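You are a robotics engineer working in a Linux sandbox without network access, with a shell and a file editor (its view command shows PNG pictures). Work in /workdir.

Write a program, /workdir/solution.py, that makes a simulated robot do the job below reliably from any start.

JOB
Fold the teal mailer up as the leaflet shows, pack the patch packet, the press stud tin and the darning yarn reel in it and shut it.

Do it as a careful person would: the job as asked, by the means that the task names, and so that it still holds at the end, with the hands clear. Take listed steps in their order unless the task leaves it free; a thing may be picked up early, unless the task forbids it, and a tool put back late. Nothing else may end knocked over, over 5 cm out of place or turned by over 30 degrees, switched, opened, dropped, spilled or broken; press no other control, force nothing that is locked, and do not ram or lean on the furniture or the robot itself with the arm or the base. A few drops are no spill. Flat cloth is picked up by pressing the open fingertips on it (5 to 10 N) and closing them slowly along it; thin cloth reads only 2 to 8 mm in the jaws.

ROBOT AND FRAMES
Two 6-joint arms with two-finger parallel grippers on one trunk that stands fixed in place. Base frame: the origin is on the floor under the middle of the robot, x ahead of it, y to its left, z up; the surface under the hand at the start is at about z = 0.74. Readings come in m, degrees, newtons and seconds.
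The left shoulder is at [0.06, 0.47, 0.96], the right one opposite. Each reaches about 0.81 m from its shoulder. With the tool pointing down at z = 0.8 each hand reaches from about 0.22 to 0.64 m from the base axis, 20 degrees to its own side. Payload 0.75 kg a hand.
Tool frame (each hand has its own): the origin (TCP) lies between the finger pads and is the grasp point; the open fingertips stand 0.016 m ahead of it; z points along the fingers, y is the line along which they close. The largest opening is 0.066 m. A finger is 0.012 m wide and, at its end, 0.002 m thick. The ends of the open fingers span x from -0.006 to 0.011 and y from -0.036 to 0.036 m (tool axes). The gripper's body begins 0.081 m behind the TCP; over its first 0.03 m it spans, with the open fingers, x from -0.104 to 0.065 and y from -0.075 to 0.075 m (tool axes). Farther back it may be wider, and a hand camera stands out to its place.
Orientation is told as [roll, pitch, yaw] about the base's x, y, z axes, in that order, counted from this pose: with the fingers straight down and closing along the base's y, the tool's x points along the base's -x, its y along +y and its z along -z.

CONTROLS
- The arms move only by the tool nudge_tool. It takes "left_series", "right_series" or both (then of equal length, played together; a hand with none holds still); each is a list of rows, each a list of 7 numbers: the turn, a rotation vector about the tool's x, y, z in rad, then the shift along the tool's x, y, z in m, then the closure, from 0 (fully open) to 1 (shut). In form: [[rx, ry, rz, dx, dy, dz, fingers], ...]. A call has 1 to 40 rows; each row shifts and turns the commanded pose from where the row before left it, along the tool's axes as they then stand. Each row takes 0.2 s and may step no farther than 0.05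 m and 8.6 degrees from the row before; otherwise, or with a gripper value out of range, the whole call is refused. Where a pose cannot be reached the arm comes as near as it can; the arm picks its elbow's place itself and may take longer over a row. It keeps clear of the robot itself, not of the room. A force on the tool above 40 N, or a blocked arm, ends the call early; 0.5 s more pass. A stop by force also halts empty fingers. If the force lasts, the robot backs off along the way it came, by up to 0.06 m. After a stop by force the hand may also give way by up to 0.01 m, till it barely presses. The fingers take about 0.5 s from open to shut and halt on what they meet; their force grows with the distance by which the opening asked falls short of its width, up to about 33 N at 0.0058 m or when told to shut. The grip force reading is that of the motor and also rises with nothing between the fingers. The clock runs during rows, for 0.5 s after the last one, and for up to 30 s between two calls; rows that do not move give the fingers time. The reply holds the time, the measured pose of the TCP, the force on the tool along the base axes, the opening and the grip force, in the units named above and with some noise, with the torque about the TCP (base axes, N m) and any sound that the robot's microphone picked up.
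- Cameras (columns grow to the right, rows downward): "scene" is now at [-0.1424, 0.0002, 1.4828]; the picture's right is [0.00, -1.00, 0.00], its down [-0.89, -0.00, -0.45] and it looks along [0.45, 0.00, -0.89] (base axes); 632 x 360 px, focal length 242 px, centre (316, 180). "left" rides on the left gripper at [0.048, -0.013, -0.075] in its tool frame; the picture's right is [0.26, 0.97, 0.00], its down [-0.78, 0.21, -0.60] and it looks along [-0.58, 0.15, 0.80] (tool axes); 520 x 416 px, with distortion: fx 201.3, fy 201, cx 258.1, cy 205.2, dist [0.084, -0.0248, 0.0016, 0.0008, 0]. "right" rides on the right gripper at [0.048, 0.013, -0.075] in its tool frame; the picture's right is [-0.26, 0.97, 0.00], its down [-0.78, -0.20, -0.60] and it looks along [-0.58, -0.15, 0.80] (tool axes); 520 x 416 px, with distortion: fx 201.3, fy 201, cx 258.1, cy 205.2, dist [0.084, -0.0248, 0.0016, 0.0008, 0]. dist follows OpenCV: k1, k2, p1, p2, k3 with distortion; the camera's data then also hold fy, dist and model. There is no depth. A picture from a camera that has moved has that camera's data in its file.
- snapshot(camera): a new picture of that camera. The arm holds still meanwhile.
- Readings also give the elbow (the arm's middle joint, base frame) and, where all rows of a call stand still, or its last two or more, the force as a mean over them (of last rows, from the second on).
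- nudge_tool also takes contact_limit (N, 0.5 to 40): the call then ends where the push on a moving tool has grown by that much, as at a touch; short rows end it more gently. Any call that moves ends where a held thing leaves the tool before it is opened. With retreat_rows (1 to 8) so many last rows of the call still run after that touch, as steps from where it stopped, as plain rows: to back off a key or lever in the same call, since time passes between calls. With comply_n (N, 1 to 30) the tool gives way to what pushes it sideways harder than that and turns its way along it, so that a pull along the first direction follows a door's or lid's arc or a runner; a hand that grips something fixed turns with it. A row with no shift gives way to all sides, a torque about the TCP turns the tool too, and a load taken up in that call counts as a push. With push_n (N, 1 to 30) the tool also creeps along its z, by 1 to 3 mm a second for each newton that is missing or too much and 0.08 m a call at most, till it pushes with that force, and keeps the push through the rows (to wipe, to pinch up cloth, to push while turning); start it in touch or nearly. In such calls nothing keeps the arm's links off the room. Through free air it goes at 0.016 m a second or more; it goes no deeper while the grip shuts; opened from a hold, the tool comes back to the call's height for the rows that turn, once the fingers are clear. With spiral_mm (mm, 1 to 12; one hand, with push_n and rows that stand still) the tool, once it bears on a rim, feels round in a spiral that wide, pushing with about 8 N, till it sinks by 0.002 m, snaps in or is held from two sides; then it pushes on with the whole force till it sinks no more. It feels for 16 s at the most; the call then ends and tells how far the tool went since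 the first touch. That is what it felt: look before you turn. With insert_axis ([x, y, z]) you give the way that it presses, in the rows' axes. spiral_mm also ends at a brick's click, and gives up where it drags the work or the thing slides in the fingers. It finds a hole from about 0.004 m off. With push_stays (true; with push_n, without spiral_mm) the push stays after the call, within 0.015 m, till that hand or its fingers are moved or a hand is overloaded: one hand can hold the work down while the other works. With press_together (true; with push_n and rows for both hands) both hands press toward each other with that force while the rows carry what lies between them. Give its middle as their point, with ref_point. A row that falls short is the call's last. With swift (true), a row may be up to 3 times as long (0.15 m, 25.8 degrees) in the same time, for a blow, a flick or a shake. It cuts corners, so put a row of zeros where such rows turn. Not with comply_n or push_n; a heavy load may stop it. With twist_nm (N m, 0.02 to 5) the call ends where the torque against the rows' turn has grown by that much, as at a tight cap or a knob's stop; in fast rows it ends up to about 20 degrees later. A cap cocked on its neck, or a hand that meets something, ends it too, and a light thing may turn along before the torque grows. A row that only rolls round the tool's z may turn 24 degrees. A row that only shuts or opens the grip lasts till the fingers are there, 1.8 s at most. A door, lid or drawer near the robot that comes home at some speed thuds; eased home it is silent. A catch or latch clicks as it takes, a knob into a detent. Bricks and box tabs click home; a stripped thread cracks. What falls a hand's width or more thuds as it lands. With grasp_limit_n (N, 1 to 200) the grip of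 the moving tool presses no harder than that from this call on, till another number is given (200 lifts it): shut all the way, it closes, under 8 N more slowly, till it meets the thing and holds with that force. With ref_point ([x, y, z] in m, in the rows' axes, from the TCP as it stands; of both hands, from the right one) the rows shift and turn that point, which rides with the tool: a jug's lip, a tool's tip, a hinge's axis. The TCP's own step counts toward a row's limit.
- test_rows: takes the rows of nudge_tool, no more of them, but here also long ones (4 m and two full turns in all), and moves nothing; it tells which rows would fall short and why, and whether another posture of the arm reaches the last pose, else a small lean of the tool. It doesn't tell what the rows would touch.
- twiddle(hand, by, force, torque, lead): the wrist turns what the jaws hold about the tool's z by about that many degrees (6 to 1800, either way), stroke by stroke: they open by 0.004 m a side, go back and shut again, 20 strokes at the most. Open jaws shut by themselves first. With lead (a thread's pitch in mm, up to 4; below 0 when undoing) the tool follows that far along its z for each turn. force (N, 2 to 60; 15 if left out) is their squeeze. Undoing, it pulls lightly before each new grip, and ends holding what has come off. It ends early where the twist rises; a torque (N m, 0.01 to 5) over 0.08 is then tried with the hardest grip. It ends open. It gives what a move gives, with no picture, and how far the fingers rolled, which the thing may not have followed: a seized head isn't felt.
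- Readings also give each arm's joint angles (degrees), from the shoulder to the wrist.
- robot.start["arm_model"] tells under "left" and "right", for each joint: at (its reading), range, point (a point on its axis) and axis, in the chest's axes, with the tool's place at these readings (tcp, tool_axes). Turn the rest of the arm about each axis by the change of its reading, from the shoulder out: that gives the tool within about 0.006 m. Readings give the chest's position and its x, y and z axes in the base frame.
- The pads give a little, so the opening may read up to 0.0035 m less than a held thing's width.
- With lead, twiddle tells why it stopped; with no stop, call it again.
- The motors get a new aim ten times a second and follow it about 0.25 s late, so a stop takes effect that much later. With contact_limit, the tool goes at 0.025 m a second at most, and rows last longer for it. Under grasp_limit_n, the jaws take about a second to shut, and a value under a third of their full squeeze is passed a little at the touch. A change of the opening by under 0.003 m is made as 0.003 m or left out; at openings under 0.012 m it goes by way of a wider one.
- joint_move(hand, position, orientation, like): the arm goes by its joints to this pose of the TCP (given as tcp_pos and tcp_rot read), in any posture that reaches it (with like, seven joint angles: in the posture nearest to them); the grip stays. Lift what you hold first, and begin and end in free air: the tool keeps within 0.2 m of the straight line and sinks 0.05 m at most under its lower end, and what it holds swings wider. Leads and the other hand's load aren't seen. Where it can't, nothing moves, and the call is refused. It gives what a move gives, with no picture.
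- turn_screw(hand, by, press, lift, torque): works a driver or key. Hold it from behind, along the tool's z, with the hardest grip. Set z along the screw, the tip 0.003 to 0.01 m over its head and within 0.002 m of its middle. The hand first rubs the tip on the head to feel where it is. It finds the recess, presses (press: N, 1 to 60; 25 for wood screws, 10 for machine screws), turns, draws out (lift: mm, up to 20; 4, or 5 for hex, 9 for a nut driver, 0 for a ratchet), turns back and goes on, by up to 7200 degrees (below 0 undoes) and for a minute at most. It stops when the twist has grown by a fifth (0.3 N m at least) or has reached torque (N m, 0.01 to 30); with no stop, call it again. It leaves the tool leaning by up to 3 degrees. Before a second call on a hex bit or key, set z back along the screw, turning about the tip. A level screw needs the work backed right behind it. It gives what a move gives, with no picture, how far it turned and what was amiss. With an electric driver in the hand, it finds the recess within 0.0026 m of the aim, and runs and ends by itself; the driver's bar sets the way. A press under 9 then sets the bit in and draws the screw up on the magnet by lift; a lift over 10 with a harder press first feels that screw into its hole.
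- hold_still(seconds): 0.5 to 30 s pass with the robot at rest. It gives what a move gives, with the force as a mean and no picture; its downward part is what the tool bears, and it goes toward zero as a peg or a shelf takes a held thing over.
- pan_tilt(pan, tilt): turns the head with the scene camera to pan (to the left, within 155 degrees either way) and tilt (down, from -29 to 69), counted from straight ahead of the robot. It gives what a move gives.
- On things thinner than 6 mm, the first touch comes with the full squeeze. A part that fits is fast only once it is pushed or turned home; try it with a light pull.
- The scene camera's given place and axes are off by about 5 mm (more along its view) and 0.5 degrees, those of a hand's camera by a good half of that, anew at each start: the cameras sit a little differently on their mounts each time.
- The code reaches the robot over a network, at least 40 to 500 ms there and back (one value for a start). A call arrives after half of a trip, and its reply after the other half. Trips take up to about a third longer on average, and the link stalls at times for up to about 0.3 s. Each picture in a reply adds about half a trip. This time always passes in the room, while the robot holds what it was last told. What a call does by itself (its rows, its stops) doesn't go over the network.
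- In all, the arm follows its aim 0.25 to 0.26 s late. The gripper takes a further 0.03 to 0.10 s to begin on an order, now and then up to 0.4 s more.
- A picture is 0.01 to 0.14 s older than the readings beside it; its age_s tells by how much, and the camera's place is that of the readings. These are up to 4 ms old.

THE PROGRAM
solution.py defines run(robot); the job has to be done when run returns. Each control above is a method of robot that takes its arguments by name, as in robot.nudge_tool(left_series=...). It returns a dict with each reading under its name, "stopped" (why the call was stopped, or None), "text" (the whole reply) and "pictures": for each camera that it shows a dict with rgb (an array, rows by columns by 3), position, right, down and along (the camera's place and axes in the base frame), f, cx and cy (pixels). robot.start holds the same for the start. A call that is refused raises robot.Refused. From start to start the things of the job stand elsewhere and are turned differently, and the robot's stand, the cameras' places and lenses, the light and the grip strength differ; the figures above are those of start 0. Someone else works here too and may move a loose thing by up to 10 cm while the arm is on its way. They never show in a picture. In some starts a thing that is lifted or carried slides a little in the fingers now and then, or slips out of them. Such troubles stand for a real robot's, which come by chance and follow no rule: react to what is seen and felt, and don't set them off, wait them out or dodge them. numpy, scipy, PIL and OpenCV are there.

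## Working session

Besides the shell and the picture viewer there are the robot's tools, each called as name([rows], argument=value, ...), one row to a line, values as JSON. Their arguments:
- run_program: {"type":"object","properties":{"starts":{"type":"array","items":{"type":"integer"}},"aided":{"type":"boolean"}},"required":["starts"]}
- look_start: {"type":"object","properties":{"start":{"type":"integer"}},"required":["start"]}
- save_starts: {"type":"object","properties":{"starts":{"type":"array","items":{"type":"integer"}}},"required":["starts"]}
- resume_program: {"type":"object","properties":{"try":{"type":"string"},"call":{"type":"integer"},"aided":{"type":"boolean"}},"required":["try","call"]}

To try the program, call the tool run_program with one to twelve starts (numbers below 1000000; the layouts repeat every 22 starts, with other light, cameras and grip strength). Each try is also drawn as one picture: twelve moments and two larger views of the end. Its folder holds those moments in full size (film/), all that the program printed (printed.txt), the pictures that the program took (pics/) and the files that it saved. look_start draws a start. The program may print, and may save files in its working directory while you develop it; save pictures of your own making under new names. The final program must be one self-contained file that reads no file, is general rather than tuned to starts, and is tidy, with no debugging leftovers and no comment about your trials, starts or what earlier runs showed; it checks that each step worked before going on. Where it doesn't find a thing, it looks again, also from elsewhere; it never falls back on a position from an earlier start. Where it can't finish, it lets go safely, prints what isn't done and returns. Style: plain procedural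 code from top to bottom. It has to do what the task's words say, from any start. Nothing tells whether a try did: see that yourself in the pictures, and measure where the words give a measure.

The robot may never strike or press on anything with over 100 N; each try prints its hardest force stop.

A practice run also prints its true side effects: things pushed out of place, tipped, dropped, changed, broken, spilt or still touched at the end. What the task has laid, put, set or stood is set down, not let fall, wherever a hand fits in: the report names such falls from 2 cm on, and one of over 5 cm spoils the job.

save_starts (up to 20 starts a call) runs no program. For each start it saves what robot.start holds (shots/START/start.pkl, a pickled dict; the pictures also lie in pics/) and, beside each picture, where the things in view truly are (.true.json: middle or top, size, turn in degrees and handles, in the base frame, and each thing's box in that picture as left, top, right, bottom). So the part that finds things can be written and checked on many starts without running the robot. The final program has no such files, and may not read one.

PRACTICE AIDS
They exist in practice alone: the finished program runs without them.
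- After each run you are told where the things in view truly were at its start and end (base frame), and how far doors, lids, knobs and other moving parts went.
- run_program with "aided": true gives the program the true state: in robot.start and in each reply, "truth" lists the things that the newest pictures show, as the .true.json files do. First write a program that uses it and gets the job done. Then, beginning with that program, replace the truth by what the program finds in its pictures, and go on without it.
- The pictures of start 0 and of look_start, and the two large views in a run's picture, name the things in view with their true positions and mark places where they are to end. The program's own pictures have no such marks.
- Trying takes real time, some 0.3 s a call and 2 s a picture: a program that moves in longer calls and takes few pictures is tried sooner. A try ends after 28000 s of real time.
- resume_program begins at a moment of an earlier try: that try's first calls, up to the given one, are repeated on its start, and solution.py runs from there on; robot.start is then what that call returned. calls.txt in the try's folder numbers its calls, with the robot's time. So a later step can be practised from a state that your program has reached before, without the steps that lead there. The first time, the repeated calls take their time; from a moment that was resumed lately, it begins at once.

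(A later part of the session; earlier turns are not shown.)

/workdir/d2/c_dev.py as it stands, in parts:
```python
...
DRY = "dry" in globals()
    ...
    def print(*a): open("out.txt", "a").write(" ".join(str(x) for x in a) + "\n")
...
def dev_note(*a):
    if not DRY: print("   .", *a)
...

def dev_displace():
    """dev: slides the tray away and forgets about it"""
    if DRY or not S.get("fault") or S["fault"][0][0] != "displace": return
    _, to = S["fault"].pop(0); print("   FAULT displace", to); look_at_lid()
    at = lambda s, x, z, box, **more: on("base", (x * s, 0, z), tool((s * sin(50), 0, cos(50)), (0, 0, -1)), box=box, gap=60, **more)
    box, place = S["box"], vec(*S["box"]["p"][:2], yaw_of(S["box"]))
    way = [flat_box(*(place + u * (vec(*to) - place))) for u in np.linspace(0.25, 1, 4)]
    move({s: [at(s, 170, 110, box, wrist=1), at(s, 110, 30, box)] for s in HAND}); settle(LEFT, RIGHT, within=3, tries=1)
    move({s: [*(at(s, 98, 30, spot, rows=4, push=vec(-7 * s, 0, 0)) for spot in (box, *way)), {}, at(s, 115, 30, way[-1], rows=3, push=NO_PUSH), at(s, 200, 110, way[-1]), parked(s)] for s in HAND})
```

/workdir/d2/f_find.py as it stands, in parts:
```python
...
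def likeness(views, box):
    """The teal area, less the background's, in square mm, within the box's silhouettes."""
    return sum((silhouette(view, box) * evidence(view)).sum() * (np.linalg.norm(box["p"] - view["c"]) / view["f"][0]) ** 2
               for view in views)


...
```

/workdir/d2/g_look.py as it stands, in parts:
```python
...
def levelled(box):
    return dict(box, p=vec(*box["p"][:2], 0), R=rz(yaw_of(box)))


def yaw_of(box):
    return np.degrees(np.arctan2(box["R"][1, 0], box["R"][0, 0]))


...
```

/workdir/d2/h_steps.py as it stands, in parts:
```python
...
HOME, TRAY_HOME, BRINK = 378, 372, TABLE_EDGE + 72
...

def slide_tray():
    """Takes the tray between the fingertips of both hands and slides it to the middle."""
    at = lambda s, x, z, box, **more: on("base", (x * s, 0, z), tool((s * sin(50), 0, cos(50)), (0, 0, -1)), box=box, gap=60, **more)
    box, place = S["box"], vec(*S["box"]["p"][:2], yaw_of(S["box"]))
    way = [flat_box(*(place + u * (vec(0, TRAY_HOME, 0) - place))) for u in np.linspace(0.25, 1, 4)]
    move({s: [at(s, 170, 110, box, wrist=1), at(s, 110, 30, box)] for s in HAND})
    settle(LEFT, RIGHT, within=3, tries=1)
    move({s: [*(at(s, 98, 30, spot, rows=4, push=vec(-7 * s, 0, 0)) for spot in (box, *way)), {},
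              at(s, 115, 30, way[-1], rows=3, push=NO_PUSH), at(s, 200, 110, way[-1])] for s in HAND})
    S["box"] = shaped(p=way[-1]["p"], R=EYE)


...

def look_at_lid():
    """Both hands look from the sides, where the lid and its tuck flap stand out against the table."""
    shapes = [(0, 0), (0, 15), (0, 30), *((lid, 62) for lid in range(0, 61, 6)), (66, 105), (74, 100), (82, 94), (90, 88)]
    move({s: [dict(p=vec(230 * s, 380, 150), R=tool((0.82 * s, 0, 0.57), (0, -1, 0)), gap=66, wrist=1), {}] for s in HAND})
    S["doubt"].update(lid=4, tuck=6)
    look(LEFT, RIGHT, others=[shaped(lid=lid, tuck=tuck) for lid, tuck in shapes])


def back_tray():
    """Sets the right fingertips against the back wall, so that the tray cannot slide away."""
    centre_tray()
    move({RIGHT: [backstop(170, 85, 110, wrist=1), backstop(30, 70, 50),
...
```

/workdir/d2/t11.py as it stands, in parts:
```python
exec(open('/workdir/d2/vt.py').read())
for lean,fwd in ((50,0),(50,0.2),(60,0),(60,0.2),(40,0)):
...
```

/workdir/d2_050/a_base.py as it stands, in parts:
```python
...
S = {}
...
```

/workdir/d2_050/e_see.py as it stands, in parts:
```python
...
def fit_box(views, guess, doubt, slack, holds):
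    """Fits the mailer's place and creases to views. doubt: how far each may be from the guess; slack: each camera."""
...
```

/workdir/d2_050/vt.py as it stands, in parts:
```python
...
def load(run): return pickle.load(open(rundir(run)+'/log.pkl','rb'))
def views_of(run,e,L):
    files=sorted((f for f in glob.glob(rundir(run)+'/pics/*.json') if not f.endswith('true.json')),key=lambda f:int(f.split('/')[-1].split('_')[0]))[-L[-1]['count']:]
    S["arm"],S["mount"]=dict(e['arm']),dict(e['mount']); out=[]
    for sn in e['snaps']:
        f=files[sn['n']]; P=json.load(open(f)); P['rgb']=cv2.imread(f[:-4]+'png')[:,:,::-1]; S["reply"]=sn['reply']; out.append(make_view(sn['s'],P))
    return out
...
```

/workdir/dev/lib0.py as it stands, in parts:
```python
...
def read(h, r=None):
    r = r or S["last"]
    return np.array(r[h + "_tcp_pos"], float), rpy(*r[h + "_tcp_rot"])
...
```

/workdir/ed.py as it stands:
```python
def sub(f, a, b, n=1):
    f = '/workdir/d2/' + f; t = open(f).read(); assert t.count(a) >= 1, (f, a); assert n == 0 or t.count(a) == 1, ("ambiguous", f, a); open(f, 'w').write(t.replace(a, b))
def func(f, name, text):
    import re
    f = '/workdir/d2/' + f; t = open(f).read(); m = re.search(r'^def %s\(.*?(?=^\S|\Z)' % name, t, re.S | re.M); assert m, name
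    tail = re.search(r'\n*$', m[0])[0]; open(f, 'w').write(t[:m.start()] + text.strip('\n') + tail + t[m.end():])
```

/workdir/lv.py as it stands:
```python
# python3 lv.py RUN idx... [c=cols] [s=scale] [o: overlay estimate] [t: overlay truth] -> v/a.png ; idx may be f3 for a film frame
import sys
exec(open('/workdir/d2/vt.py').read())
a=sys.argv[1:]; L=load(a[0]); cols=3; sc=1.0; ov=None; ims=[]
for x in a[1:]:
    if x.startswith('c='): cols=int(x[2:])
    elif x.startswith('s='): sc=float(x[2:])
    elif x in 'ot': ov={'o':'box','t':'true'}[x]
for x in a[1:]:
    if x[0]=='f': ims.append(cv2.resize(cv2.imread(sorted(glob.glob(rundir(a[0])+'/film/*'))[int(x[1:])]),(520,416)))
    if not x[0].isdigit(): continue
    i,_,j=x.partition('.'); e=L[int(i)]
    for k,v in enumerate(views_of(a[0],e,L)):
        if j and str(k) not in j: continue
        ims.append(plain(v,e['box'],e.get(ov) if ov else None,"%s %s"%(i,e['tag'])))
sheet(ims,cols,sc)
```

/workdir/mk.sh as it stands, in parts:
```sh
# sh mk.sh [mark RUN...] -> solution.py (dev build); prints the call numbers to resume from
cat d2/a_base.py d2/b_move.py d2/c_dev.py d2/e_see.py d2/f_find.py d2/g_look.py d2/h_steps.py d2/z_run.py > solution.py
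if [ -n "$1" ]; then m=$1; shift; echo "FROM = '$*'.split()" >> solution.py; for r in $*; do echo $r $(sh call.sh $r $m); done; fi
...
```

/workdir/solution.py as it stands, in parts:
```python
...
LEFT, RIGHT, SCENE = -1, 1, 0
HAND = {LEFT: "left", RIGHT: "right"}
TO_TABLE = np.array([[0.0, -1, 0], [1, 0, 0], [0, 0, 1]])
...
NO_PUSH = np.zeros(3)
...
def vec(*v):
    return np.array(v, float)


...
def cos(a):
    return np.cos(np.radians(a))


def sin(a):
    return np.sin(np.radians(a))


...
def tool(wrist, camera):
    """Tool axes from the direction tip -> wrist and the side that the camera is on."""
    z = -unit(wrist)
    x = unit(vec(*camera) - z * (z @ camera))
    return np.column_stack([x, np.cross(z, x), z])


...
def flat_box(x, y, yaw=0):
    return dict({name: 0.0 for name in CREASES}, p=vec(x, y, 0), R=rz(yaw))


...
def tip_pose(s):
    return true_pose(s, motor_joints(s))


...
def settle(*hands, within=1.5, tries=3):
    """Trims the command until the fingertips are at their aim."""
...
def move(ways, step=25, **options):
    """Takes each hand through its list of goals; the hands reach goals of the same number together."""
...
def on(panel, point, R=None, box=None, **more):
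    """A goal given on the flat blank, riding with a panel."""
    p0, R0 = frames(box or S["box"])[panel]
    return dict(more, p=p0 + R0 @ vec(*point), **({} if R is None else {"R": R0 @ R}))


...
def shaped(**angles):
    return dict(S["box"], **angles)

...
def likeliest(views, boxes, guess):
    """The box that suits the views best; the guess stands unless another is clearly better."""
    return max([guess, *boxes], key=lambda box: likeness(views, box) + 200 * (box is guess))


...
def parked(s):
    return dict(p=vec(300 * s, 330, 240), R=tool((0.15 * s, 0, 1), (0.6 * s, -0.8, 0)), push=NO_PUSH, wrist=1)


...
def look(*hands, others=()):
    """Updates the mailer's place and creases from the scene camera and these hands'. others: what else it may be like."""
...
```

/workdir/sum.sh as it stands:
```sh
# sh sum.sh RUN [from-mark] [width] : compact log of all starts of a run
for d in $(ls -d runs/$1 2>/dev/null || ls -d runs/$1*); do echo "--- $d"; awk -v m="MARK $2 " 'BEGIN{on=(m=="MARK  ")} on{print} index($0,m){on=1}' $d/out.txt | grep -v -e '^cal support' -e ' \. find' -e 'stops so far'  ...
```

resume_program(try="051_start33", call=283, aided=true)

```text
start 33: the program ran to its end; ended at 690 s after 76 calls; force stops 0; side effects: none; picture: runs/054_start33/film.png
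truly, at the start (base frame, m): teal mailer middle [0.352, -0.044, 0.741], turned -81.0 degrees; patch packet middle [0.424, 0.344, 0.749], turned 31.0 degrees; teal mailer inside top [0.356, -0.043, 0.743], turned -81.0 degrees; press stud tin middle [0.365, -0.337, 0.75], turned -115.0 degrees; darning yarn reel middle [0.434, -0.323, 0.755], turned -104.0 degrees; teal mailer left outer wall middle [0.333, 0.077, 0.741], turned to -0.0 degrees (shut 90.0, open 0.0); teal mailer left wall top middle [0.328, 0.109, 0.741], turned to 0.0 degrees (shut 90.0, open 0.0); teal mailer left back ear middle [0.415, 0.081, 0.741], turned to 0.0 degrees (shut 90.0, open 0.0); teal mailer left inner wall middle [0.324, 0.141, 0.741], turned to 0.0 degrees (shut 90.0, open 0.0); teal mailer left front ear middle [0.254, 0.056, 0.741], turned to -0.0 degrees (shut 90.0, open 0.0); teal mailer back wall middle [0.434, -0.031, 0.741], turned to -0.0 degrees (shut 90.0, open 0.0); teal mailer front wall middle [0.27, -0.056, 0.741], turned to 0.0 degrees (shut 90.0, open 0.0); teal mailer left lid wing middle [0.499, 0.083, 0.741], turned to 0.0 degrees (shut 90.0, open 0.0); teal mailer lid middle [0.514, -0.019, 0.741], turned to -0.0 degrees (shut 90.0, open 0.0); teal mailer right front ear middle [0.288, -0.168, 0.741], turned to -0.0 degrees (shut 90.0, open 0.0); teal mailer right outer wall middle [0.37, -0.165, 0.741], turned to -0.0 degrees (shut 90.0, open 0.0)
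truly, at the end (base frame, m): teal mailer middle [0.373, 0.0, 0.741], turned -92.0 degrees; teal mailer right wall top middle [0.369, -0.09, 0.799], turned to 91.1 degrees (shut 90.0, open 0.0); teal mailer left wall top middle [0.377, 0.09, 0.799], turned to 94.5 degrees (shut 90.0, open 0.0); teal mailer right outer wall middle [0.369, -0.093, 0.771], turned to 89.5 degrees (shut 90.0, open 0.0); teal mailer left outer wall middle [0.377, 0.094, 0.771], turned to 89.5 degrees (shut 90.0, open 0.0); teal mailer right inner wall middle [0.37, -0.086, 0.771], turned to 88.2 degrees (shut 90.0, open 0.0); teal mailer left inner wall middle [0.377, 0.086, 0.77], turned to 84.8 degrees (shut 90.0, open 0.0); teal mailer right lid wing middle [0.371, -0.08, 0.776], turned to 96.2 degrees (shut 90.0, open 0.0); teal mailer left lid wing middle [0.378, 0.08, 0.776], turned to 95.1 degrees (shut 90.0, open 0.0); teal mailer lid middle [0.374, 0.0, 0.797], turned to 91.5 degrees (shut 90.0, open 0.0); teal mailer back wall middle [0.427, -0.002, 0.771], turned to 91.1 degrees (shut 90.0, open 0.0); teal mailer tuck flap middle [0.322, 0.002, 0.769], turned to 88.1 degrees (shut 90.0, open 0.0); teal mailer front wall middle [0.319, 0.002, 0.77], turned to 89.3 degrees (shut 90.0, open 0.0); mailer leaflet middle [0.748, 0.124, 0.873], turned -75.0 degrees
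truly, parts that move: teal mailer left outer wall turns from 90 (shut) to 0 (open) degrees: -0 at the start, -1.2 to 90.2 on the way, 89.5 at the end; teal mailer left wall top turns from 90 (shut) to 0 (open) degrees: 0 at the start, -0.1 to 98.7 on the way, 94.5 at the end; teal mailer left back ear turns from 90 (shut) to 0 (open) degrees: 0 at the start, -28.3 to 162.6 on the way, 89.5 at the end; teal mailer left inner wall turns from 90 (shut) to 0 (open) degrees: 0 at the start, 0 to 107.7 on the way, 84.8 at the end; teal mailer left front ear turns from 90 (shut) to 0 (open) degrees: -0 at the start, -0 to 165.2 on the way, 89.5 at the end; teal mailer back wall turns from 90 (shut) to 0 (open) degrees: -0 at the start, -0.3 to 144.1 on the way, 91.1 at the end; teal mailer front wall turns from 90 (shut) to 0 (open) degrees: 0 at the start, -3.3 to 91.1 on the way, 89.3 at the end; teal mailer left lid wing turns from 90 (shut) to 0 (open) degrees: 0 at the start, 0 to 164.4 on the way, 95.1 at the end
```

resume_program(try="051_start38", call=303, aided=true)

```text
start 38: the program ran to its end; ended at 787 s after 60 calls; force stops 0; side effects: none; picture: runs/055_start38/film.png
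truly, at the start (base frame, m): teal mailer middle [0.339, 0.02, 0.741], turned -108.0 degrees; patch packet middle [0.384, 0.327, 0.749], turned 25.0 degrees; teal mailer inside top [0.343, 0.019, 0.743], turned -108.0 degrees; press stud tin middle [0.373, -0.279, 0.75], turned -112.0 degrees; darning yarn reel middle [0.561, -0.272, 0.755], turned -58.0 degrees; teal mailer left front ear middle [0.296, 0.153, 0.741], turned to -0.0 degrees (shut 90.0, open 0.0); teal mailer left outer wall middle [0.377, 0.136, 0.741], turned to -0.0 degrees (shut 90.0, open 0.0); teal mailer left wall top middle [0.387, 0.167, 0.741], turned to 0.0 degrees (shut 90.0, open 0.0); teal mailer left inner wall middle [0.397, 0.197, 0.741], turned to 0.0 degrees (shut 90.0, open 0.0); teal mailer front wall middle [0.26, 0.046, 0.741], turned to 0.0 degrees (shut 90.0, open 0.0); teal mailer left back ear middle [0.452, 0.103, 0.741], turned to 0.0 degrees (shut 90.0, open 0.0); teal mailer right wall top middle [0.291, -0.127, 0.741], turned to 0.0 degrees (shut 90.0, open 0.0); teal mailer right inner wall middle [0.281, -0.157, 0.741], turned to 0.0 degrees (shut 90.0, open 0.0); teal mailer right outer wall middle [0.301, -0.096, 0.741], turned to -0.0 degrees (shut 90.0, open 0.0); teal mailer right back ear middle [0.381, -0.113, 0.741], turned to 0.0 degrees (shut 90.0, open 0.0); teal mailer back wall middle [0.418, -0.006, 0.741], turned to -0.0 degrees (shut 90.0, open 0.0)
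truly, at the end (base frame, m): teal mailer middle [0.379, 0.007, 0.741], turned -93.0 degrees; teal mailer left wall top middle [0.384, 0.097, 0.8], turned to 89.1 degrees (shut 90.0, open 0.0); teal mailer right wall top middle [0.373, -0.083, 0.799], turned to 94.1 degrees (shut 90.0, open 0.0); teal mailer left outer wall middle [0.384, 0.1, 0.771], turned to 89.5 degrees (shut 90.0, open 0.0); teal mailer left inner wall middle [0.384, 0.093, 0.771], turned to 90.2 degrees (shut 90.0, open 0.0); teal mailer left lid wing middle [0.384, 0.087, 0.776], turned to 93.3 degrees (shut 90.0, open 0.0); teal mailer right outer wall middle [0.373, -0.087, 0.771], turned to 89.5 degrees (shut 90.0, open 0.0); teal mailer right inner wall middle [0.374, -0.079, 0.771], turned to 85.2 degrees (shut 90.0, open 0.0); teal mailer right lid wing middle [0.375, -0.073, 0.776], turned to 97.0 degrees (shut 90.0, open 0.0); teal mailer lid middle [0.379, 0.007, 0.797], turned to 91.5 degrees (shut 90.0, open 0.0); teal mailer tuck flap middle [0.328, 0.01, 0.769], turned to 88.1 degrees (shut 90.0, open 0.0); teal mailer front wall middle [0.325, 0.01, 0.77], turned to 89.3 degrees (shut 90.0, open 0.0); teal mailer back wall middle [0.432, 0.004, 0.771], turned to 91.1 degrees (shut 90.0, open 0.0)
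truly, parts that move: teal mailer left front ear turns from 90 (shut) to 0 (open) degrees: -0 at the start, -0 to 167.4 on the way, 89.6 at the end; teal mailer left outer wall turns from 90 (shut) to 0 (open) degrees: -0 at the start, -1.3 to 90.2 on the way, 89.5 at the end; teal mailer left wall top turns from 90 (shut) to 0 (open) degrees: 0 at the start, 0 to 98.7 on the way, 89.1 at the end; teal mailer left inner wall turns from 90 (shut) to 0 (open) degrees: 0 at the start, 0 to 107.4 on the way, 90.2 at the end; teal mailer front wall turns from 90 (shut) to 0 (open) degrees: 0 at the start, -3.4 to 91.1 on the way, 89.3 at the end; teal mailer left back ear turns from 90 (shut) to 0 (open) degrees: 0 at the start, -32.8 to 163.2 on the way, 89.5 at the end; teal mailer right wall top turns from 90 (shut) to 0 (open) degrees: 0 at the start, 0 to 98.6 on the way, 94.1 at the end; teal mailer right inner wall turns from 90 (shut) to 0 (open) degrees: 0 at the start, 0 to 109.2 on the way, 85.2 at the end
```

```bash
cd /workdir && ls -d runs/05* && sh sum.sh 054 "" 220 && sh sum.sh 055 "" 220
```

```text
runs/050_start23
runs/050_start26
runs/050_start27
runs/050_start29
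runs/050_start30
runs/050_start31
runs/050_start33
runs/050_start34
runs/050_start38
runs/050_start40
runs/050_start41
runs/050_start43
runs/051_start33
runs/051_start38
runs/052_start33
runs/053_start33
runs/054_start33
runs/055_start38
--- runs/054_start33
resumed 051_start33 wings 0.3
#0 look_at_lid t529 p [0.4 370.9 0 ] r [0 0 -1.1] front=90 back=90 lid=2? Lwing=95 Rwing=96 Ltop=94 Rtop=91 Linner=85 Rinner=88 ERR [0.2 0.7 0.6] [-0.1 0.1 0 ] Rwing+4 Ltop-9 Rtop-5 Linner+8 Rinner+5 n 480
#1 centre_tray t529 p [0.4 370.9 0 ] r [0 0 -1.1] front=90 back=90 lid=2? Lwing=95 Rwing=96 Ltop=94 Rtop=91 Linner=85 Rinner=88 ERR [0 2.5 0 ] [-0.1 0 0 ] Rwing+4 Ltop-9 Rtop-5 Linner+8 Rinner+5 n 175
#2 pinch<crease_tuck t548 p [0.4 370.8 0 ] r [0.1 0 -1.1] front=90 back=90 Lwing=95 Rwing=96 Ltop=94? Rtop=91 Linner=85 Rinner=88 ERR [0.1 1.9 0.3] [0 0.1 0 ] Rtop-5 Linner+8 Rinner+5 n 234
#3 pinch<crease_tuck t553 p [0.4 371 0.1] r [-0.1 0 -1.2] front=90 back=90 Lwing=95 Rwing=96 Ltop=94 Rtop=91 Linner=85? Rinner=88 ERR [0.4 1.7 0 ] [0 0.1 0.1] Ltop-9 Rtop-5 Rinner+5 n 210
#4 (crease_tuck) t562 p [1.1 371.8 0.3] r [0 -0.1 -0.5] front=90 back=90 lid=4 tuck=98 Lwing=95 Rwing=96 Ltop=94 Rtop=91 Linner=85? Rinner=88 | L dp [1 1 0] dr [0 0 1] err [1 -1 0] F [-6 -3 9]
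#5 look_at_lid t575 p [0.2 371.6 0 ] r [-0.2 0 -0.3] front=91 back=90 lid=3 tuck=55 Lwing=95 Rwing=96 Ltop=94 Rtop=91 Linner=85 Rinner=88 ERR [0.3 0.8 0.6] [0.2 0 0 ] Lwing+5 Rwing+4 Ltop-9 Rtop-5 Linner+8 Rinner+5 n 485
== MARK tuck t 575.6
#6 centre_tray t575 p [0.2 371.6 0 ] r [-0.2 0 -0.3] front=91 back=90 lid=3? tuck=55 Lwing=95 Rwing=96 Ltop=94 Rtop=91 Linner=85 Rinner=88 ERR [-0.1 2.6 0 ] [0.2 -0.1 -0.1] tuck-3 Lwing+5 Rwing+4 Ltop-9 Rtop-5 Linner+8 R
 tuck err [1.2 -2.3 3.2] 3 40
#7 (tuck_in) t598 p [1.3 372.5 0 ] r [0.3 -0.1 -0.6] front=90 back=91 lid=36 tuck=109 Lwing=95 Rwing=96 Ltop=94 Rtop=91 Linner=85? Rinner=88 
 tuck err [3 -4.9 -0.1] [-0.5 0.1 5.6]
 ITEM press stud tin [37.6 400.9 13 ] 54.0 0 t 600.8
#8 (tuck_in) t600 p [2.3 374.5 0 ] r [0.2 0 -0.1] front=90 back=91 lid=51 tuck=111 Lwing=95 Rwing=96 Ltop=94 Rtop=91 Linner=85? Rinner=88 
 tuck err [1.7 -5.4 -2.4] [-0.7 0.6 6.5]
#9 (tuck_in) t603 p [1.7 375.2 0 ] r [0.2 -0.1 -0.5] front=90 back=91 lid=60 tuck=113 Lwing=95 Rwing=96 Ltop=94 Rtop=91 Linner=85? Rinner=88 
 tuck err [-0.1 -5.2 -2.8] [-0.7 0.8 7 ]
#10 (tuck_in) t605 p [0.5 376 0.1] r [0.1 0 -1.1] front=90 back=91 lid=68 tuck=112 Lwing=95 Rwing=96 Ltop=94 Rtop=91 Linner=85? Rinner=88 
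 tuck err [-1.3 -4.9 -3.5] [-0.8 0.9 7.4]
#11 (tuck_in) t607 p [-0.2 376.5 0.1] r [0.3 0 -1.6] front=90 back=91 lid=73 tuck=111 Lwing=95 Rwing=96 Ltop=94? Rtop=91 Linner=85? Rinner=88 
#12 (tuck_in) t610 p [-0.2 376.4 0.1] r [0.4 0 -1.9] front=90 back=91 lid=72 tuck=103 Lwing=95 Rwing=96 Ltop=94 Rtop=91 Linner=85? Rinner=88 
#13 (shut_lid) t618 p [-1.1 376 0.1] r [0.4 0 -1.9] front=89 back=91 lid=92 tuck=88 Lwing=95 Rwing=96 Ltop=94? Rtop=91 Linner=85? Rinner=88 
#14 look_at_lid t627 p [-0.9 375.1 0 ] r [0.1 0 -1.9] front=89 back=91 lid=92 tuck=88 Lwing=95 Rwing=96 Ltop=94 Rtop=91 Linner=85 Rinner=88 ERR [0.2 1.4 0 ] [-0.3 -0.7 -0.5] lid-8 tuck-3 Lwing+5 Rwing+5 Ltop-9 Rtop-5 Lin
Trouble: the lid does not stay shut
#15 (attempt) t627 p [-0.9 375.1 0 ] r [0.1 0 -1.9] front=89 back=91 lid=92 tuck=88 Lwing=95 Rwing=96 Ltop=94 Rtop=91 Linner=85 Rinner=88 
== MARK trouble t 627.0
#16 look_at_lid t653 p [-0.9 375.1 0 ] r [0.1 0 -1.9] front=89 back=91 lid=92 tuck=88 Lwing=95 Rwing=96 Ltop=94 Rtop=91 Linner=85 Rinner=88 ERR [0.4 1.3 0.5] [-0.3 0.5 0.2] back+3 lid+4 Lwing+5 Rwing+5 Ltop-8 Rtop-5 Linn
#17 centre_tray t653 p [-0.9 375.1 0 ] r [0.1 0 -1.9] front=89 back=91 lid=92 tuck=88 Lwing=95 Rwing=96 Ltop=94 Rtop=91 Linner=85 Rinner=88 ERR [0.1 2.4 0 ] [-0.1 0 -0.1] back+4 lid+4 Lwing+5 Rwing+5 Ltop-8 Rtop-5 Linner
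#18 (shut_lid) t679 p [0.7 375.4 0 ] r [0.3 0 -1.9] front=89 back=91 lid=92 tuck=88 Lwing=95 Rwing=96 Ltop=94 Rtop=91 Linner=85 Rinner=88 
#19 look_at_lid t689 p [0.7 375.1 0 ] r [0.2 0 -2.1] front=89 back=91 lid=92 tuck=88 Lwing=95 Rwing=96 Ltop=94 Rtop=91 Linner=85 Rinner=88 ERR [0.1 1.6 0.2] [-0.4 -0.2 -0.2] back+3 Lwing+5 Rwing+5 Ltop-9 Rtop-5 Linner+8 
== MARK shut t 689.0
The mailer is folded, packed and shut.
--- runs/055_start38
resumed 051_start38 wings 0.3
 FAULT displace (20, 315, -8)
#0 look_at_lid t640 p [7.7 373.9 0 ] r [0.2 0 1.1] front=90 back=90 Lwing=94 Rwing=97 Rtop=95 Rinner=85 ERR [-0.4 1.1 0.6] [-0.2 -0.1 -0.1] Ltop-3 Rtop-9 Rinner+8 n 450
 ITEM patch packet [-12 387.4 12 ] 173.0 0 t 667.5
 ITEM press stud tin [68.1 397.7 13 ] 29.0 0 t 667.5
 ITEM darning yarn reel [32.8 367 18 ] -109.0 0 t 667.5
#1 look_at_lid t667 p [29.1 376.8 0.2] r [0.1 0 -7.1] front=90 back=90 Lwing=93 Rwing=97 Rtop=94 Rinner=85 ERR [0.2 1.4 0.4] [-0.2 -0.1 -0.1] Lwing+4 Ltop-3 Rtop-8 Rinner+8 n 482
#2 centre_tray t667 p [29.1 376.8 0.2] r [0.1 0 -7.1] front=90 back=90 Lwing=93 Rwing=97 Rtop=94 Rinner=85 ERR [0.3 3.6 -0.2] [-0.2 0 -0.2] Lwing+4 Ltop-3 Rtop-8 Rinner+8 n 173
 ITEM patch packet [-42 383.6 12 ] 180.0 0 t 690.3
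 ITEM press stud tin [37.1 403 13 ] 35.0 0 t 690.3
 ITEM darning yarn reel [5.8 368.2 18 ] -102.0 0 t 690.3
#3 centre_tray t690 p [0.6 377.8 0.2] r [0 0 -0.2] front=91 back=90 Lwing=93 Rwing=97 Rtop=94 Rinner=85 ERR [-0.3 3.4 -0.2] [-0.1 0 0.2] Lwing+4 Ltop-3 Rtop-8 Rinner+8 n 181
 ITEM press stud tin [37.1 399 13 ] 34.0 0 t 701.0
 ITEM darning yarn reel [5.8 364.2 18 ] -103.0 0 t 701.0
#4 pinch<crease_tuck t701 p [0.1 374.2 0 ] r [0.2 -0.1 -1.6] front=90 back=90 Lwing=93 Rwing=97 Rtop=94 Rinner=85 ERR [-0.2 2.2 0.2] [-0.1 0.2 0.1] Lwing+4 Rtop-8 Rinner+8 n 247
#5 pinch<crease_tuck t707 p [0.1 373.4 0.1] r [0.2 -0.1 -1.7] front=90 back=90 lid=2 Lwing=93 Rwing=97 Rtop=94 Rinner=85 ERR [-0.1 2.6 -0.1] [-0.3 0.2 0 ] Lwing+4 Rtop-8 Rinner+8 n 213
#6 (crease_tuck) t717 p [-1.7 374.5 0.2] r [0.1 0 -1.2] front=90 back=91 lid=4 tuck=98 Lwing=93 Rwing=97 Rtop=94 Rinner=85 | L dp [1 -1 1] dr [0 0 0] err [-1 0 0] F [-9 -4 9]
#7 look_at_lid t730 p [-0.9 373.4 0.2] r [0.2 0 -1.2] front=90 back=91 tuck=56 Lwing=93 Rwing=97 Rtop=94 Rinner=85 ERR [-0.9 0.9 0.4] [-0.2 0.5 0.2] Lwing+8 Ltop-3 Rtop-8 Rinner+8 n 461
== MARK tuck t 730.7
#8 centre_tray t730 p [-0.9 373.4 0.2] r [0.2 0 -1.2] front=90 back=91 tuck=56 Lwing=93 Rwing=97 Rtop=94 Rinner=85 ERR [-0.3 3 -0.2] [-0.3 0 0.3] Lwing+8 Ltop-3 Rtop-8 Rinner+8 n 201
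 tuck err [1.7 -0.7 3.4] 0 43
#9 (tuck_in) t752 p [-0.4 373.5 0.1] r [0.4 0 -1 ] front=90 back=91 lid=38 tuck=106 Lwing=93 Rwing=97 Rtop=94 Rinner=85 
 tuck err [1.5 -3.5 -2.8] [-1.2 -0.3 2.3]
 ITEM patch packet [-44 381.7 12 ] 178.0 0 t 756.1
 ITEM press stud tin [37.1 401 13 ] 35.0 0 t 756.1
#10 (tuck_in) t756 p [-1.2 375.5 0.1] r [0.4 -0.1 -1.8] front=90 back=91 lid=54 tuck=110 Lwing=93 Rwing=97 Rtop=94 Rinner=85 
 tuck err [1.3 -1.6 0.5] [-1 0.5 3.2]
#11 (tuck_in) t759 p [-1.4 376.4 0.2] r [0.3 0.1 -1.9] front=90 back=91 lid=58 tuck=112 Lwing=93 Rwing=97 Rtop=94 Rinner=85 
 tuck err [0.3 -3.5 -1.4] [-1 0.8 3.8]
#12 (tuck_in) t762 p [-2.2 376.8 0.2] r [0.2 0 -2.5] front=90 back=91 lid=67 tuck=110 Lwing=93 Rwing=97 Rtop=94 Rinner=85 
 tuck err [-0.9 -3.7 -1.9] [-1 0.9 4.2]
#13 (tuck_in) t764 p [-3 377.3 0.1] r [0.4 -0.1 -2.8] front=90 back=91 lid=72 tuck=109 Lwing=93 Rwing=97 Rtop=94 Rinner=85 
#14 (tuck_in) t767 p [-3.9 377.5 0.1] r [0.3 0 -3.5] front=89 back=91 lid=72 tuck=102 Lwing=93 Rwing=97 Rtop=94 Rinner=85 
#15 (shut_lid) t775 p [-3.7 377.2 0.1] r [0.4 0 -3.5] front=89 back=91 lid=92 tuck=88 Lwing=93 Rwing=97 Rtop=94 Rinner=85 
#16 look_at_lid t784 p [-3.9 376.3 0.2] r [0.4 0 -3.9] front=89 back=91 lid=92 tuck=88 Lwing=93 Rwing=97 Rtop=94 Rinner=85 ERR [-0.4 0.3 0.1] [-0.5 0.3 0.1] Lwing+8 Ltop-3 Rtop-8 Rinner+8 n 568
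== MARK shut t 784.8
The mailer is folded, packed and shut.
```

```bash
cd /workdir && python3 lv.py 054_start33 5 14 o c=3 s=0.9
```

```text
(no output)
```

View /workdir/v/a.png

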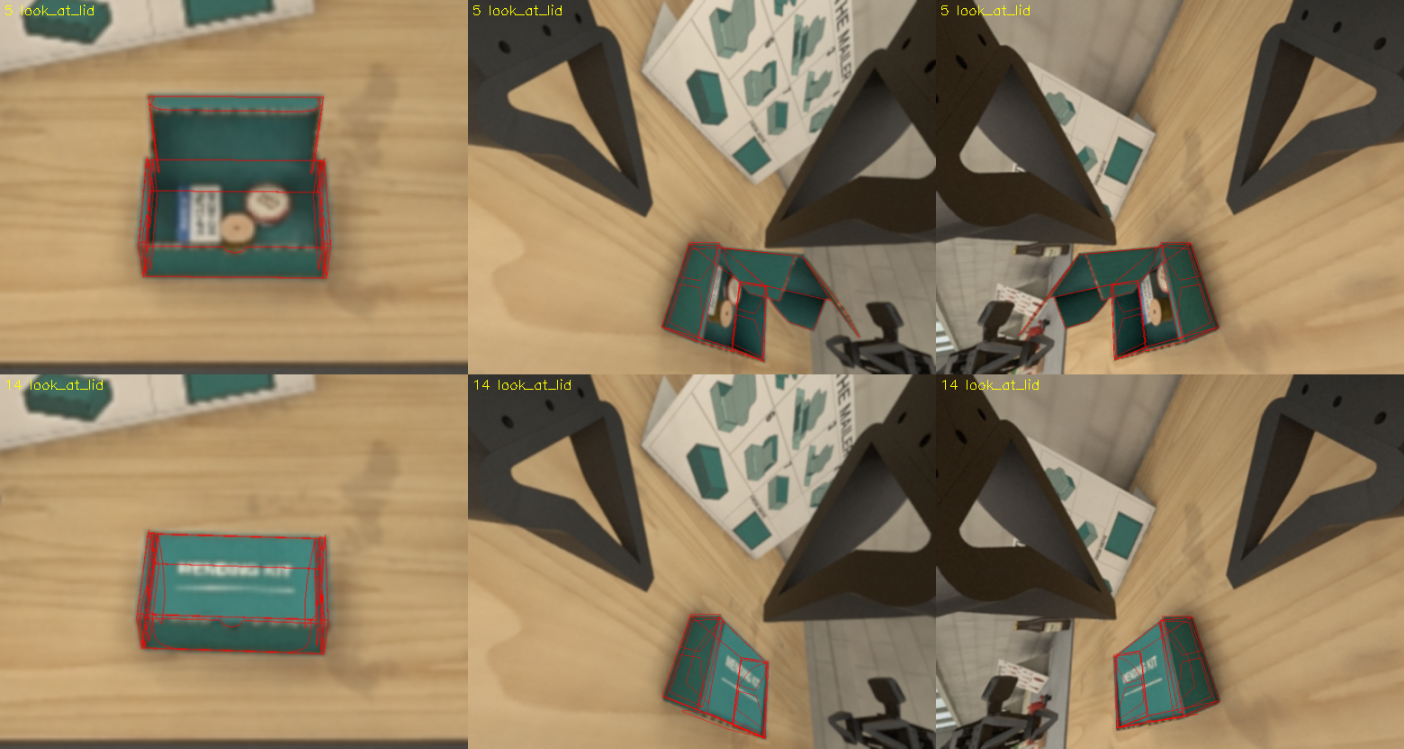

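```bash
cd /workdir && cat > d2/t12.py <<'EOF'
exec(open('/workdir/d2/vt.py').read())
exec(open('/workdir/d2/g_look.py').read())
for run,i in (('054_start33',14),('054_start33',16),('054_start33',19),('055_start38',16)):
    L=load(run); e=L[i]; V=views_of(run,e,L); S['box']=e['prior']
    print(run,i,'prior',e['prior']['p'],round(yaw_of(e['prior']),1),'back',round(e['prior']['back']),'guess',e['guess']['p'],round(e['guess']['lid']),'est',round(e['box']['lid']),'true',e['true']['p'],round(yaw_of(e['true']),1))
    for nm,B in (('prior',levelled(e['prior'])),('true',e['true'])):
        print('  ',nm,*[[round(likeness([v],dict(B,lid=a,tuck=t))/100) for a,t in ((66,105),(74,100),(82,94),(90,88))] for v in V])
    b,sig,n=fit_box(V,dict(e['guess'],lid=90,tuck=88),e['doubt'],[np.repeat((0.5,0.03) if v['s']==0 else (0.7,0.15),3) for v in V],[]); print('   from 90:',round(b['lid'],1),round(b['back'],1),sig[6:10],n)
    b,sig,n=fit_box(V,dict(e['guess'],lid=82,tuck=94),e['doubt'],[np.repeat((0.5,0.03) if v['s']==0 else (0.7,0.15),3) for v in V],[]); print('   from 82:',round(b['lid'],1),round(b['back'],1),sig[6:10],n)
EOF
python3 d2/t12.py
```

```text
054_start33 14 prior [  0.1 375.2  -0. ] -0.5 back 92 guess [  0.1 375.2   0. ] 90 est 83 true [ -0.9 375.1   0. ] -1.9
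   prior [203, 203, 203, 203] [273, 287, 301, 305] [279, 292, 306, 310]
   true [199, 199, 199, 199] [273, 287, 302, 306] [282, 295, 308, 314]
   from 90: 83.3 93.7 [0.6 0.3 0.4 0.8] 564
   from 82: 83.1 93.8 [0.6 0.3 0.4 0.8] 567
054_start33 16 prior [ -0.7 376.5  -0. ] -2.5 back 94 guess [ -0.7 376.5   0. ] 90 est 95 true [ -0.9 375.1   0. ] -1.9
   prior [204, 204, 204, 204] [277, 291, 304, 305] [287, 300, 313, 316]
   true [199, 199, 199, 199] [270, 284, 299, 302] [280, 293, 307, 312]
   from 90: 95.3 94.3 [0.6 0.3 0.7 0.7] 594
   from 82: 82.6 94.0 [0.6 0.3 0.5 0.8] 556
054_start33 19 prior [ -0.8 375.2   0. ] -2.1 back 95 guess [ -0.8 375.2   0. ] 90 est 94 true [  0.7 375.1   0. ] -2.1
   prior [200, 200, 200, 200] [271, 286, 296, 296] [287, 299, 312, 315]
   true [200, 200, 200, 200] [274, 288, 302, 306] [282, 295, 309, 314]
   from 90: 94.3 94.5 [0.6 0.3 0.7 0.6] 583
   from 82: 82.7 94.2 [0.7 0.3 0.5 0.8] 550
055_start38 16 prior [ -1.3 376.1  -0. ] -0.9 back 92 guess [ -1.3 376.1   0. ] 90 est 94 true [ -3.9 376.3   0.2] -3.9
   prior [196, 196, 196, 196] [266, 280, 294, 297] [264, 277, 290, 291]
   true [193, 193, 193, 193] [271, 286, 300, 306] [277, 291, 305, 309]
   from 90: 93.8 92.9 [0.5 0.3 0.7 6. ] 568
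   from 82: 83.8 92.9 [0.5 0.3 0.4 1. ] 574
```

```bash
cd /workdir && python3 - <<'EOF'
exec(open('ed.py').read())
func('h_steps.py','look_at_lid','''
def look_at_lid():
    """Both hands look from the sides, where the lid and its tuck flap stand out against the table."""
    angles = [(0, 0), (0, 15), (0, 30), *((lid, 62) for lid in range(0, 61, 6)), (66, 105), (74, 100), (82, 94), (90, 88)]
    shapes = lambda: [shaped(lid=lid, tuck=tuck) for lid, tuck in angles]
    move({s: [dict(p=vec(230 * s, 400, 150), R=tool((0.82 * s, 0.1, 0.57), (0, -1, 0)), gap=66, wrist=1), {}] for s in HAND})
    S["doubt"].update(lid=3, tuck=6)
    views = look(LEFT, RIGHT, others=shapes())
    S["box"] = likeliest(views, shapes(), S["box"])
    dev_note("lid", round(S["box"]["lid"]), round(S["box"]["tuck"]))
''')
func('h_steps.py','slide_tray','''
def slide_tray(goal=(0, TRAY_HOME, 0)):
    """Takes the tray between the fingertips of both hands and slides it to the middle."""
    at = lambda s, x, z, box, **more: on("base", (x * s, 0, z), tool((s * sin(50), 0, cos(50)), (0, 0, -1)), box=box, gap=60, **more)
    box, place = S["box"], vec(*S["box"]["p"][:2], yaw_of(S["box"]))
    way = [flat_box(*(place + u * (goal - place))) for u in np.linspace(0, 1, 5)]
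    move({s: [at(s, 170, 110, box, wrist=1), at(s, 110, 25, box)] for s in HAND})
    settle(LEFT, RIGHT, within=3, tries=1)
    move({s: [*(at(s, 92, 25, spot, rows=4, push=vec(-10 * s, 0, 0)) for spot in way), {}] for s in HAND})
    dev_note("slide", goal, *[(tip_pose(s)[0] - S["aim"][s]["p"]).round(1) for s in HAND], *[(TO_TABLE @ S["reply"][HAND[s] + "_ft_force"]).round() for s in HAND])
    move({s: [at(s, 115, 25, way[-1], rows=3, push=NO_PUSH), at(s, 200, 110, way[-1]), parked(s)] for s in HAND})
    S["box"] = shaped(p=way[-1]["p"], R=way[-1]["R"])
''')
sub('h_steps.py','''        slide_tray()
        move({s: [parked(s)] for s in HAND})
''','''        slide_tray()
''')
func('c_dev.py','dev_displace','''
def dev_displace():
    """dev: slides the tray away and forgets about it"""
    if DRY or not S.get("fault") or S["fault"][0][0] != "displace": return
    _, to = S["fault"].pop(0); print("   FAULT displace", to); look_at_lid(); box = S["box"]; slide_tray(to); S["box"] = box
''')
EOF
sh mk.sh && python3 d2/dry.py | sed -n '/== wings/,$p'
sh mk.sh wings 051_start33 051_start38 049_start22 049_start28 049_start35 049_start39 && cat >> solution.py <<'EOF'
PEEK_FROM = 13
FAULT_FOR = {"051_start38": [("displace", (20, 315, -8))], "051_start33": [("displace", (-70, 420, 15)), ("tuck", (0, -40, 0)), ("tuck57", (0, 0, 0)), ("tuck70", (0, 0, 0))]}
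EOF
```

```text
== wings 340
Traceback (most recent call last):
  File "<string>", line 512, in dev_attempt
  File "<string>", line 1687, in attempt
  File "<string>", line 1635, in shut_lid
  File "<string>", line 1558, in look_at_lid
  File "<string>", line 829, in likeliest
  File "<string>", line 829, in <lambda>
  File "<string>", line 824, in likeness
TypeError: 'NoneType' object is not iterable

== crash 344
Not done: tuck the flap in and shut the lid
051_start33 283
051_start38 303
049_start22 309
049_start28 285
049_start35 291
049_start39 291
```

resume_program(try="051_start38", call=303, aided=true)

```text
start 38: the program ran to its end; ended at 789 s after 60 calls; force stops 0; side effects: none; picture: runs/056_start38/film.png
truly, at the start (base frame, m): teal mailer middle [0.339, 0.02, 0.741], turned -108.0 degrees; patch packet middle [0.384, 0.327, 0.749], turned 25.0 degrees; teal mailer inside top [0.343, 0.019, 0.743], turned -108.0 degrees; press stud tin middle [0.373, -0.279, 0.75], turned -112.0 degrees; darning yarn reel middle [0.561, -0.272, 0.755], turned -58.0 degrees; teal mailer left front ear middle [0.296, 0.153, 0.741], turned to -0.0 degrees (shut 90.0, open 0.0); teal mailer left outer wall middle [0.377, 0.136, 0.741], turned to -0.0 degrees (shut 90.0, open 0.0); teal mailer left wall top middle [0.387, 0.167, 0.741], turned to 0.0 degrees (shut 90.0, open 0.0); teal mailer left inner wall middle [0.397, 0.197, 0.741], turned to 0.0 degrees (shut 90.0, open 0.0); teal mailer front wall middle [0.26, 0.046, 0.741], turned to 0.0 degrees (shut 90.0, open 0.0); teal mailer left back ear middle [0.452, 0.103, 0.741], turned to 0.0 degrees (shut 90.0, open 0.0); teal mailer right wall top middle [0.291, -0.127,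 0.741], turned to 0.0 degrees (shut 90.0, open 0.0); teal mailer right inner wall middle [0.281, -0.157, 0.741], turned to 0.0 degrees (shut 90.0, open 0.0); teal mailer right outer wall middle [0.301, -0.096, 0.741], turned to -0.0 degrees (shut 90.0, open 0.0); teal mailer right back ear middle [0.381, -0.113, 0.741], turned to 0.0 degrees (shut 90.0, open 0.0); teal mailer back wall middle [0.418, -0.006, 0.741], turned to -0.0 degrees (shut 90.0, open 0.0)
truly, at the end (base frame, m): teal mailer middle [0.379, 0.008, 0.741], turned -95.0 degrees; teal mailer left wall top middle [0.387, 0.098, 0.8], turned to 89.1 degrees (shut 90.0, open 0.0); teal mailer right wall top middle [0.371, -0.081, 0.799], turned to 94.1 degrees (shut 90.0, open 0.0); teal mailer left outer wall middle [0.387, 0.102, 0.771], turned to 89.5 degrees (shut 90.0, open 0.0); teal mailer left inner wall middle [0.387, 0.094, 0.771], turned to 90.2 degrees (shut 90.0, open 0.0); teal mailer left lid wing middle [0.387, 0.089, 0.776], turned to 93.2 degrees (shut 90.0, open 0.0); teal mailer right outer wall middle [0.371, -0.085, 0.771], turned to 89.5 degrees (shut 90.0, open 0.0); teal mailer right inner wall middle [0.372, -0.078, 0.771], turned to 85.2 degrees (shut 90.0, open 0.0); teal mailer right lid wing middle [0.373, -0.071, 0.776], turned to 96.9 degrees (shut 90.0, open 0.0); teal mailer lid middle [0.38, 0.008, 0.797], turned to 91.5 degrees (shut 90.0, open 0.0); teal mailer back wall middle [0.433, 0.004, 0.771], turned to 91.1 degrees (shut 90.0, open 0.0); teal mailer tuck flap middle [0.328, 0.013, 0.769], turned to 88.1 degrees (shut 90.0, open 0.0); teal mailer front wall middle [0.325, 0.013, 0.77], turned to 89.3 degrees (shut 90.0, open 0.0)
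truly, parts that move: teal mailer left front ear turns from 90 (shut) to 0 (open) degrees: -0 at the start, -0 to 91.1 on the way, 89.5 at the end; teal mailer left outer wall turns from 90 (shut) to 0 (open) degrees: -0 at the start, -0 to 90.5 on the way, 89.5 at the end; teal mailer left wall top turns from 90 (shut) to 0 (open) degrees: 0 at the start, 0 to 89.2 on the way, 89.1 at the end; teal mailer left inner wall turns from 90 (shut) to 0 (open) degrees: 0 at the start, 0 to 90.2 on the way, 90.2 at the end; teal mailer front wall turns from 90 (shut) to 0 (open) degrees: 0 at the start, 0 to 89.8 on the way, 89.3 at the end; teal mailer left back ear turns from 90 (shut) to 0 (open) degrees: 0 at the start, 0 to 89.5 on the way, 89.5 at the end; teal mailer right wall top turns from 90 (shut) to 0 (open) degrees: 0 at the start, 0 to 94.6 on the way, 94.1 at the end; teal mailer right inner wall turns from 90 (shut) to 0 (open) degrees: 0 at the start, 0 to 85.2 on the way, 85.2 at the end
```

resume_program(try="051_start33", call=283, aided=true)

```text
start 33: the program ran to its end; ended at 826 s after 115 calls; force stops 0; side effects: none; picture: runs/057_start33/film.png
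truly, at the start (base frame, m): teal mailer middle [0.352, -0.044, 0.741], turned -81.0 degrees; patch packet middle [0.424, 0.344, 0.749], turned 31.0 degrees; teal mailer inside top [0.356, -0.043, 0.743], turned -81.0 degrees; press stud tin middle [0.365, -0.337, 0.75], turned -115.0 degrees; darning yarn reel middle [0.434, -0.323, 0.755], turned -104.0 degrees; teal mailer left outer wall middle [0.333, 0.077, 0.741], turned to -0.0 degrees (shut 90.0, open 0.0); teal mailer left wall top middle [0.328, 0.109, 0.741], turned to 0.0 degrees (shut 90.0, open 0.0); teal mailer left back ear middle [0.415, 0.081, 0.741], turned to 0.0 degrees (shut 90.0, open 0.0); teal mailer left inner wall middle [0.324, 0.141, 0.741], turned to 0.0 degrees (shut 90.0, open 0.0); teal mailer left front ear middle [0.254, 0.056, 0.741], turned to -0.0 degrees (shut 90.0, open 0.0); teal mailer back wall middle [0.434, -0.031, 0.741], turned to -0.0 degrees (shut 90.0, open 0.0); teal mailer front wall middle [0.27, -0.056, 0.741], turned to 0.0 degrees (shut 90.0, open 0.0); teal mailer left lid wing middle [0.499, 0.083, 0.741], turned to 0.0 degrees (shut 90.0, open 0.0); teal mailer lid middle [0.514, -0.019, 0.741], turned to -0.0 degrees (shut 90.0, open 0.0); teal mailer right front ear middle [0.288, -0.168, 0.741], turned to -0.0 degrees (shut 90.0, open 0.0); teal mailer right outer wall middle [0.37, -0.165, 0.741], turned to -0.0 degrees (shut 90.0, open 0.0)
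truly, at the end (base frame, m): teal mailer middle [0.392, 0.003, 0.741], turned -90.0 degrees; patch packet middle [0.404, 0.042, 0.752], turned -178.0 degrees; teal mailer inside top [0.396, 0.003, 0.743], turned -90.0 degrees; press stud tin middle [0.418, -0.033, 0.753], turned 54.0 degrees; darning yarn reel middle [0.378, 0.0, 0.758], turned 47.0 degrees; teal mailer left lid wing middle [0.425, 0.083, 0.852], turned to 94.9 degrees (shut 90.0, open 0.0); teal mailer right lid wing middle [0.425, -0.077, 0.852], turned to 96.1 degrees (shut 90.0, open 0.0); teal mailer left wall top middle [0.392, 0.093, 0.799], turned to 93.6 degrees (shut 90.0, open 0.0); teal mailer right wall top middle [0.392, -0.088, 0.799], turned to 90.6 degrees (shut 90.0, open 0.0); teal mailer left outer wall middle [0.392, 0.096, 0.771], turned to 89.5 degrees (shut 90.0, open 0.0); teal mailer right front ear middle [0.362, -0.088, 0.769], turned to 89.5 degrees (shut 90.0, open 0.0); teal mailer right outer wall middle [0.392, -0.091, 0.771], turned to 89.5 degrees (shut 90.0, open 0.0); teal mailer left inner wall middle [0.392, 0.089, 0.771], turned to 85.7 degrees (shut 90.0, open 0.0); teal mailer right inner wall middle [0.392, -0.084, 0.771], turned to 88.7 degrees (shut 90.0, open 0.0); teal mailer tuck flap middle [0.444, 0.003, 0.93], turned to -0.0 degrees (shut 90.0, open 0.0); teal mailer lid middle [0.446, 0.003, 0.852], turned to 1.1 degrees (shut 90.0, open 0.0)
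truly, parts that move: teal mailer left outer wall turns from 90 (shut) to 0 (open) degrees: -0 at the start, -0 to 90.5 on the way, 89.5 at the end; teal mailer left wall top turns from 90 (shut) to 0 (open) degrees: 0 at the start, 0 to 94.5 on the way, 93.6 at the end; teal mailer left back ear turns from 90 (shut) to 0 (open) degrees: 0 at the start, 0 to 89.5 on the way, 89.5 at the end; teal mailer left inner wall turns from 90 (shut) to 0 (open) degrees: 0 at the start, 0 to 85.7 on the way, 85.7 at the end; teal mailer left front ear turns from 90 (shut) to 0 (open) degrees: -0 at the start, -0 to 91.1 on the way, 89.5 at the end; teal mailer back wall turns from 90 (shut) to 0 (open) degrees: -0 at the start, -0 to 90 on the way, 89.8 at the end; teal mailer front wall turns from 90 (shut) to 0 (open) degrees: 0 at the start, 0 to 90.1 on the way, 89.9 at the end; teal mailer left lid wing turns from 90 (shut) to 0 (open) degrees: 0 at the start, 0 to 95.2 on the way, 94.9 at the end
```

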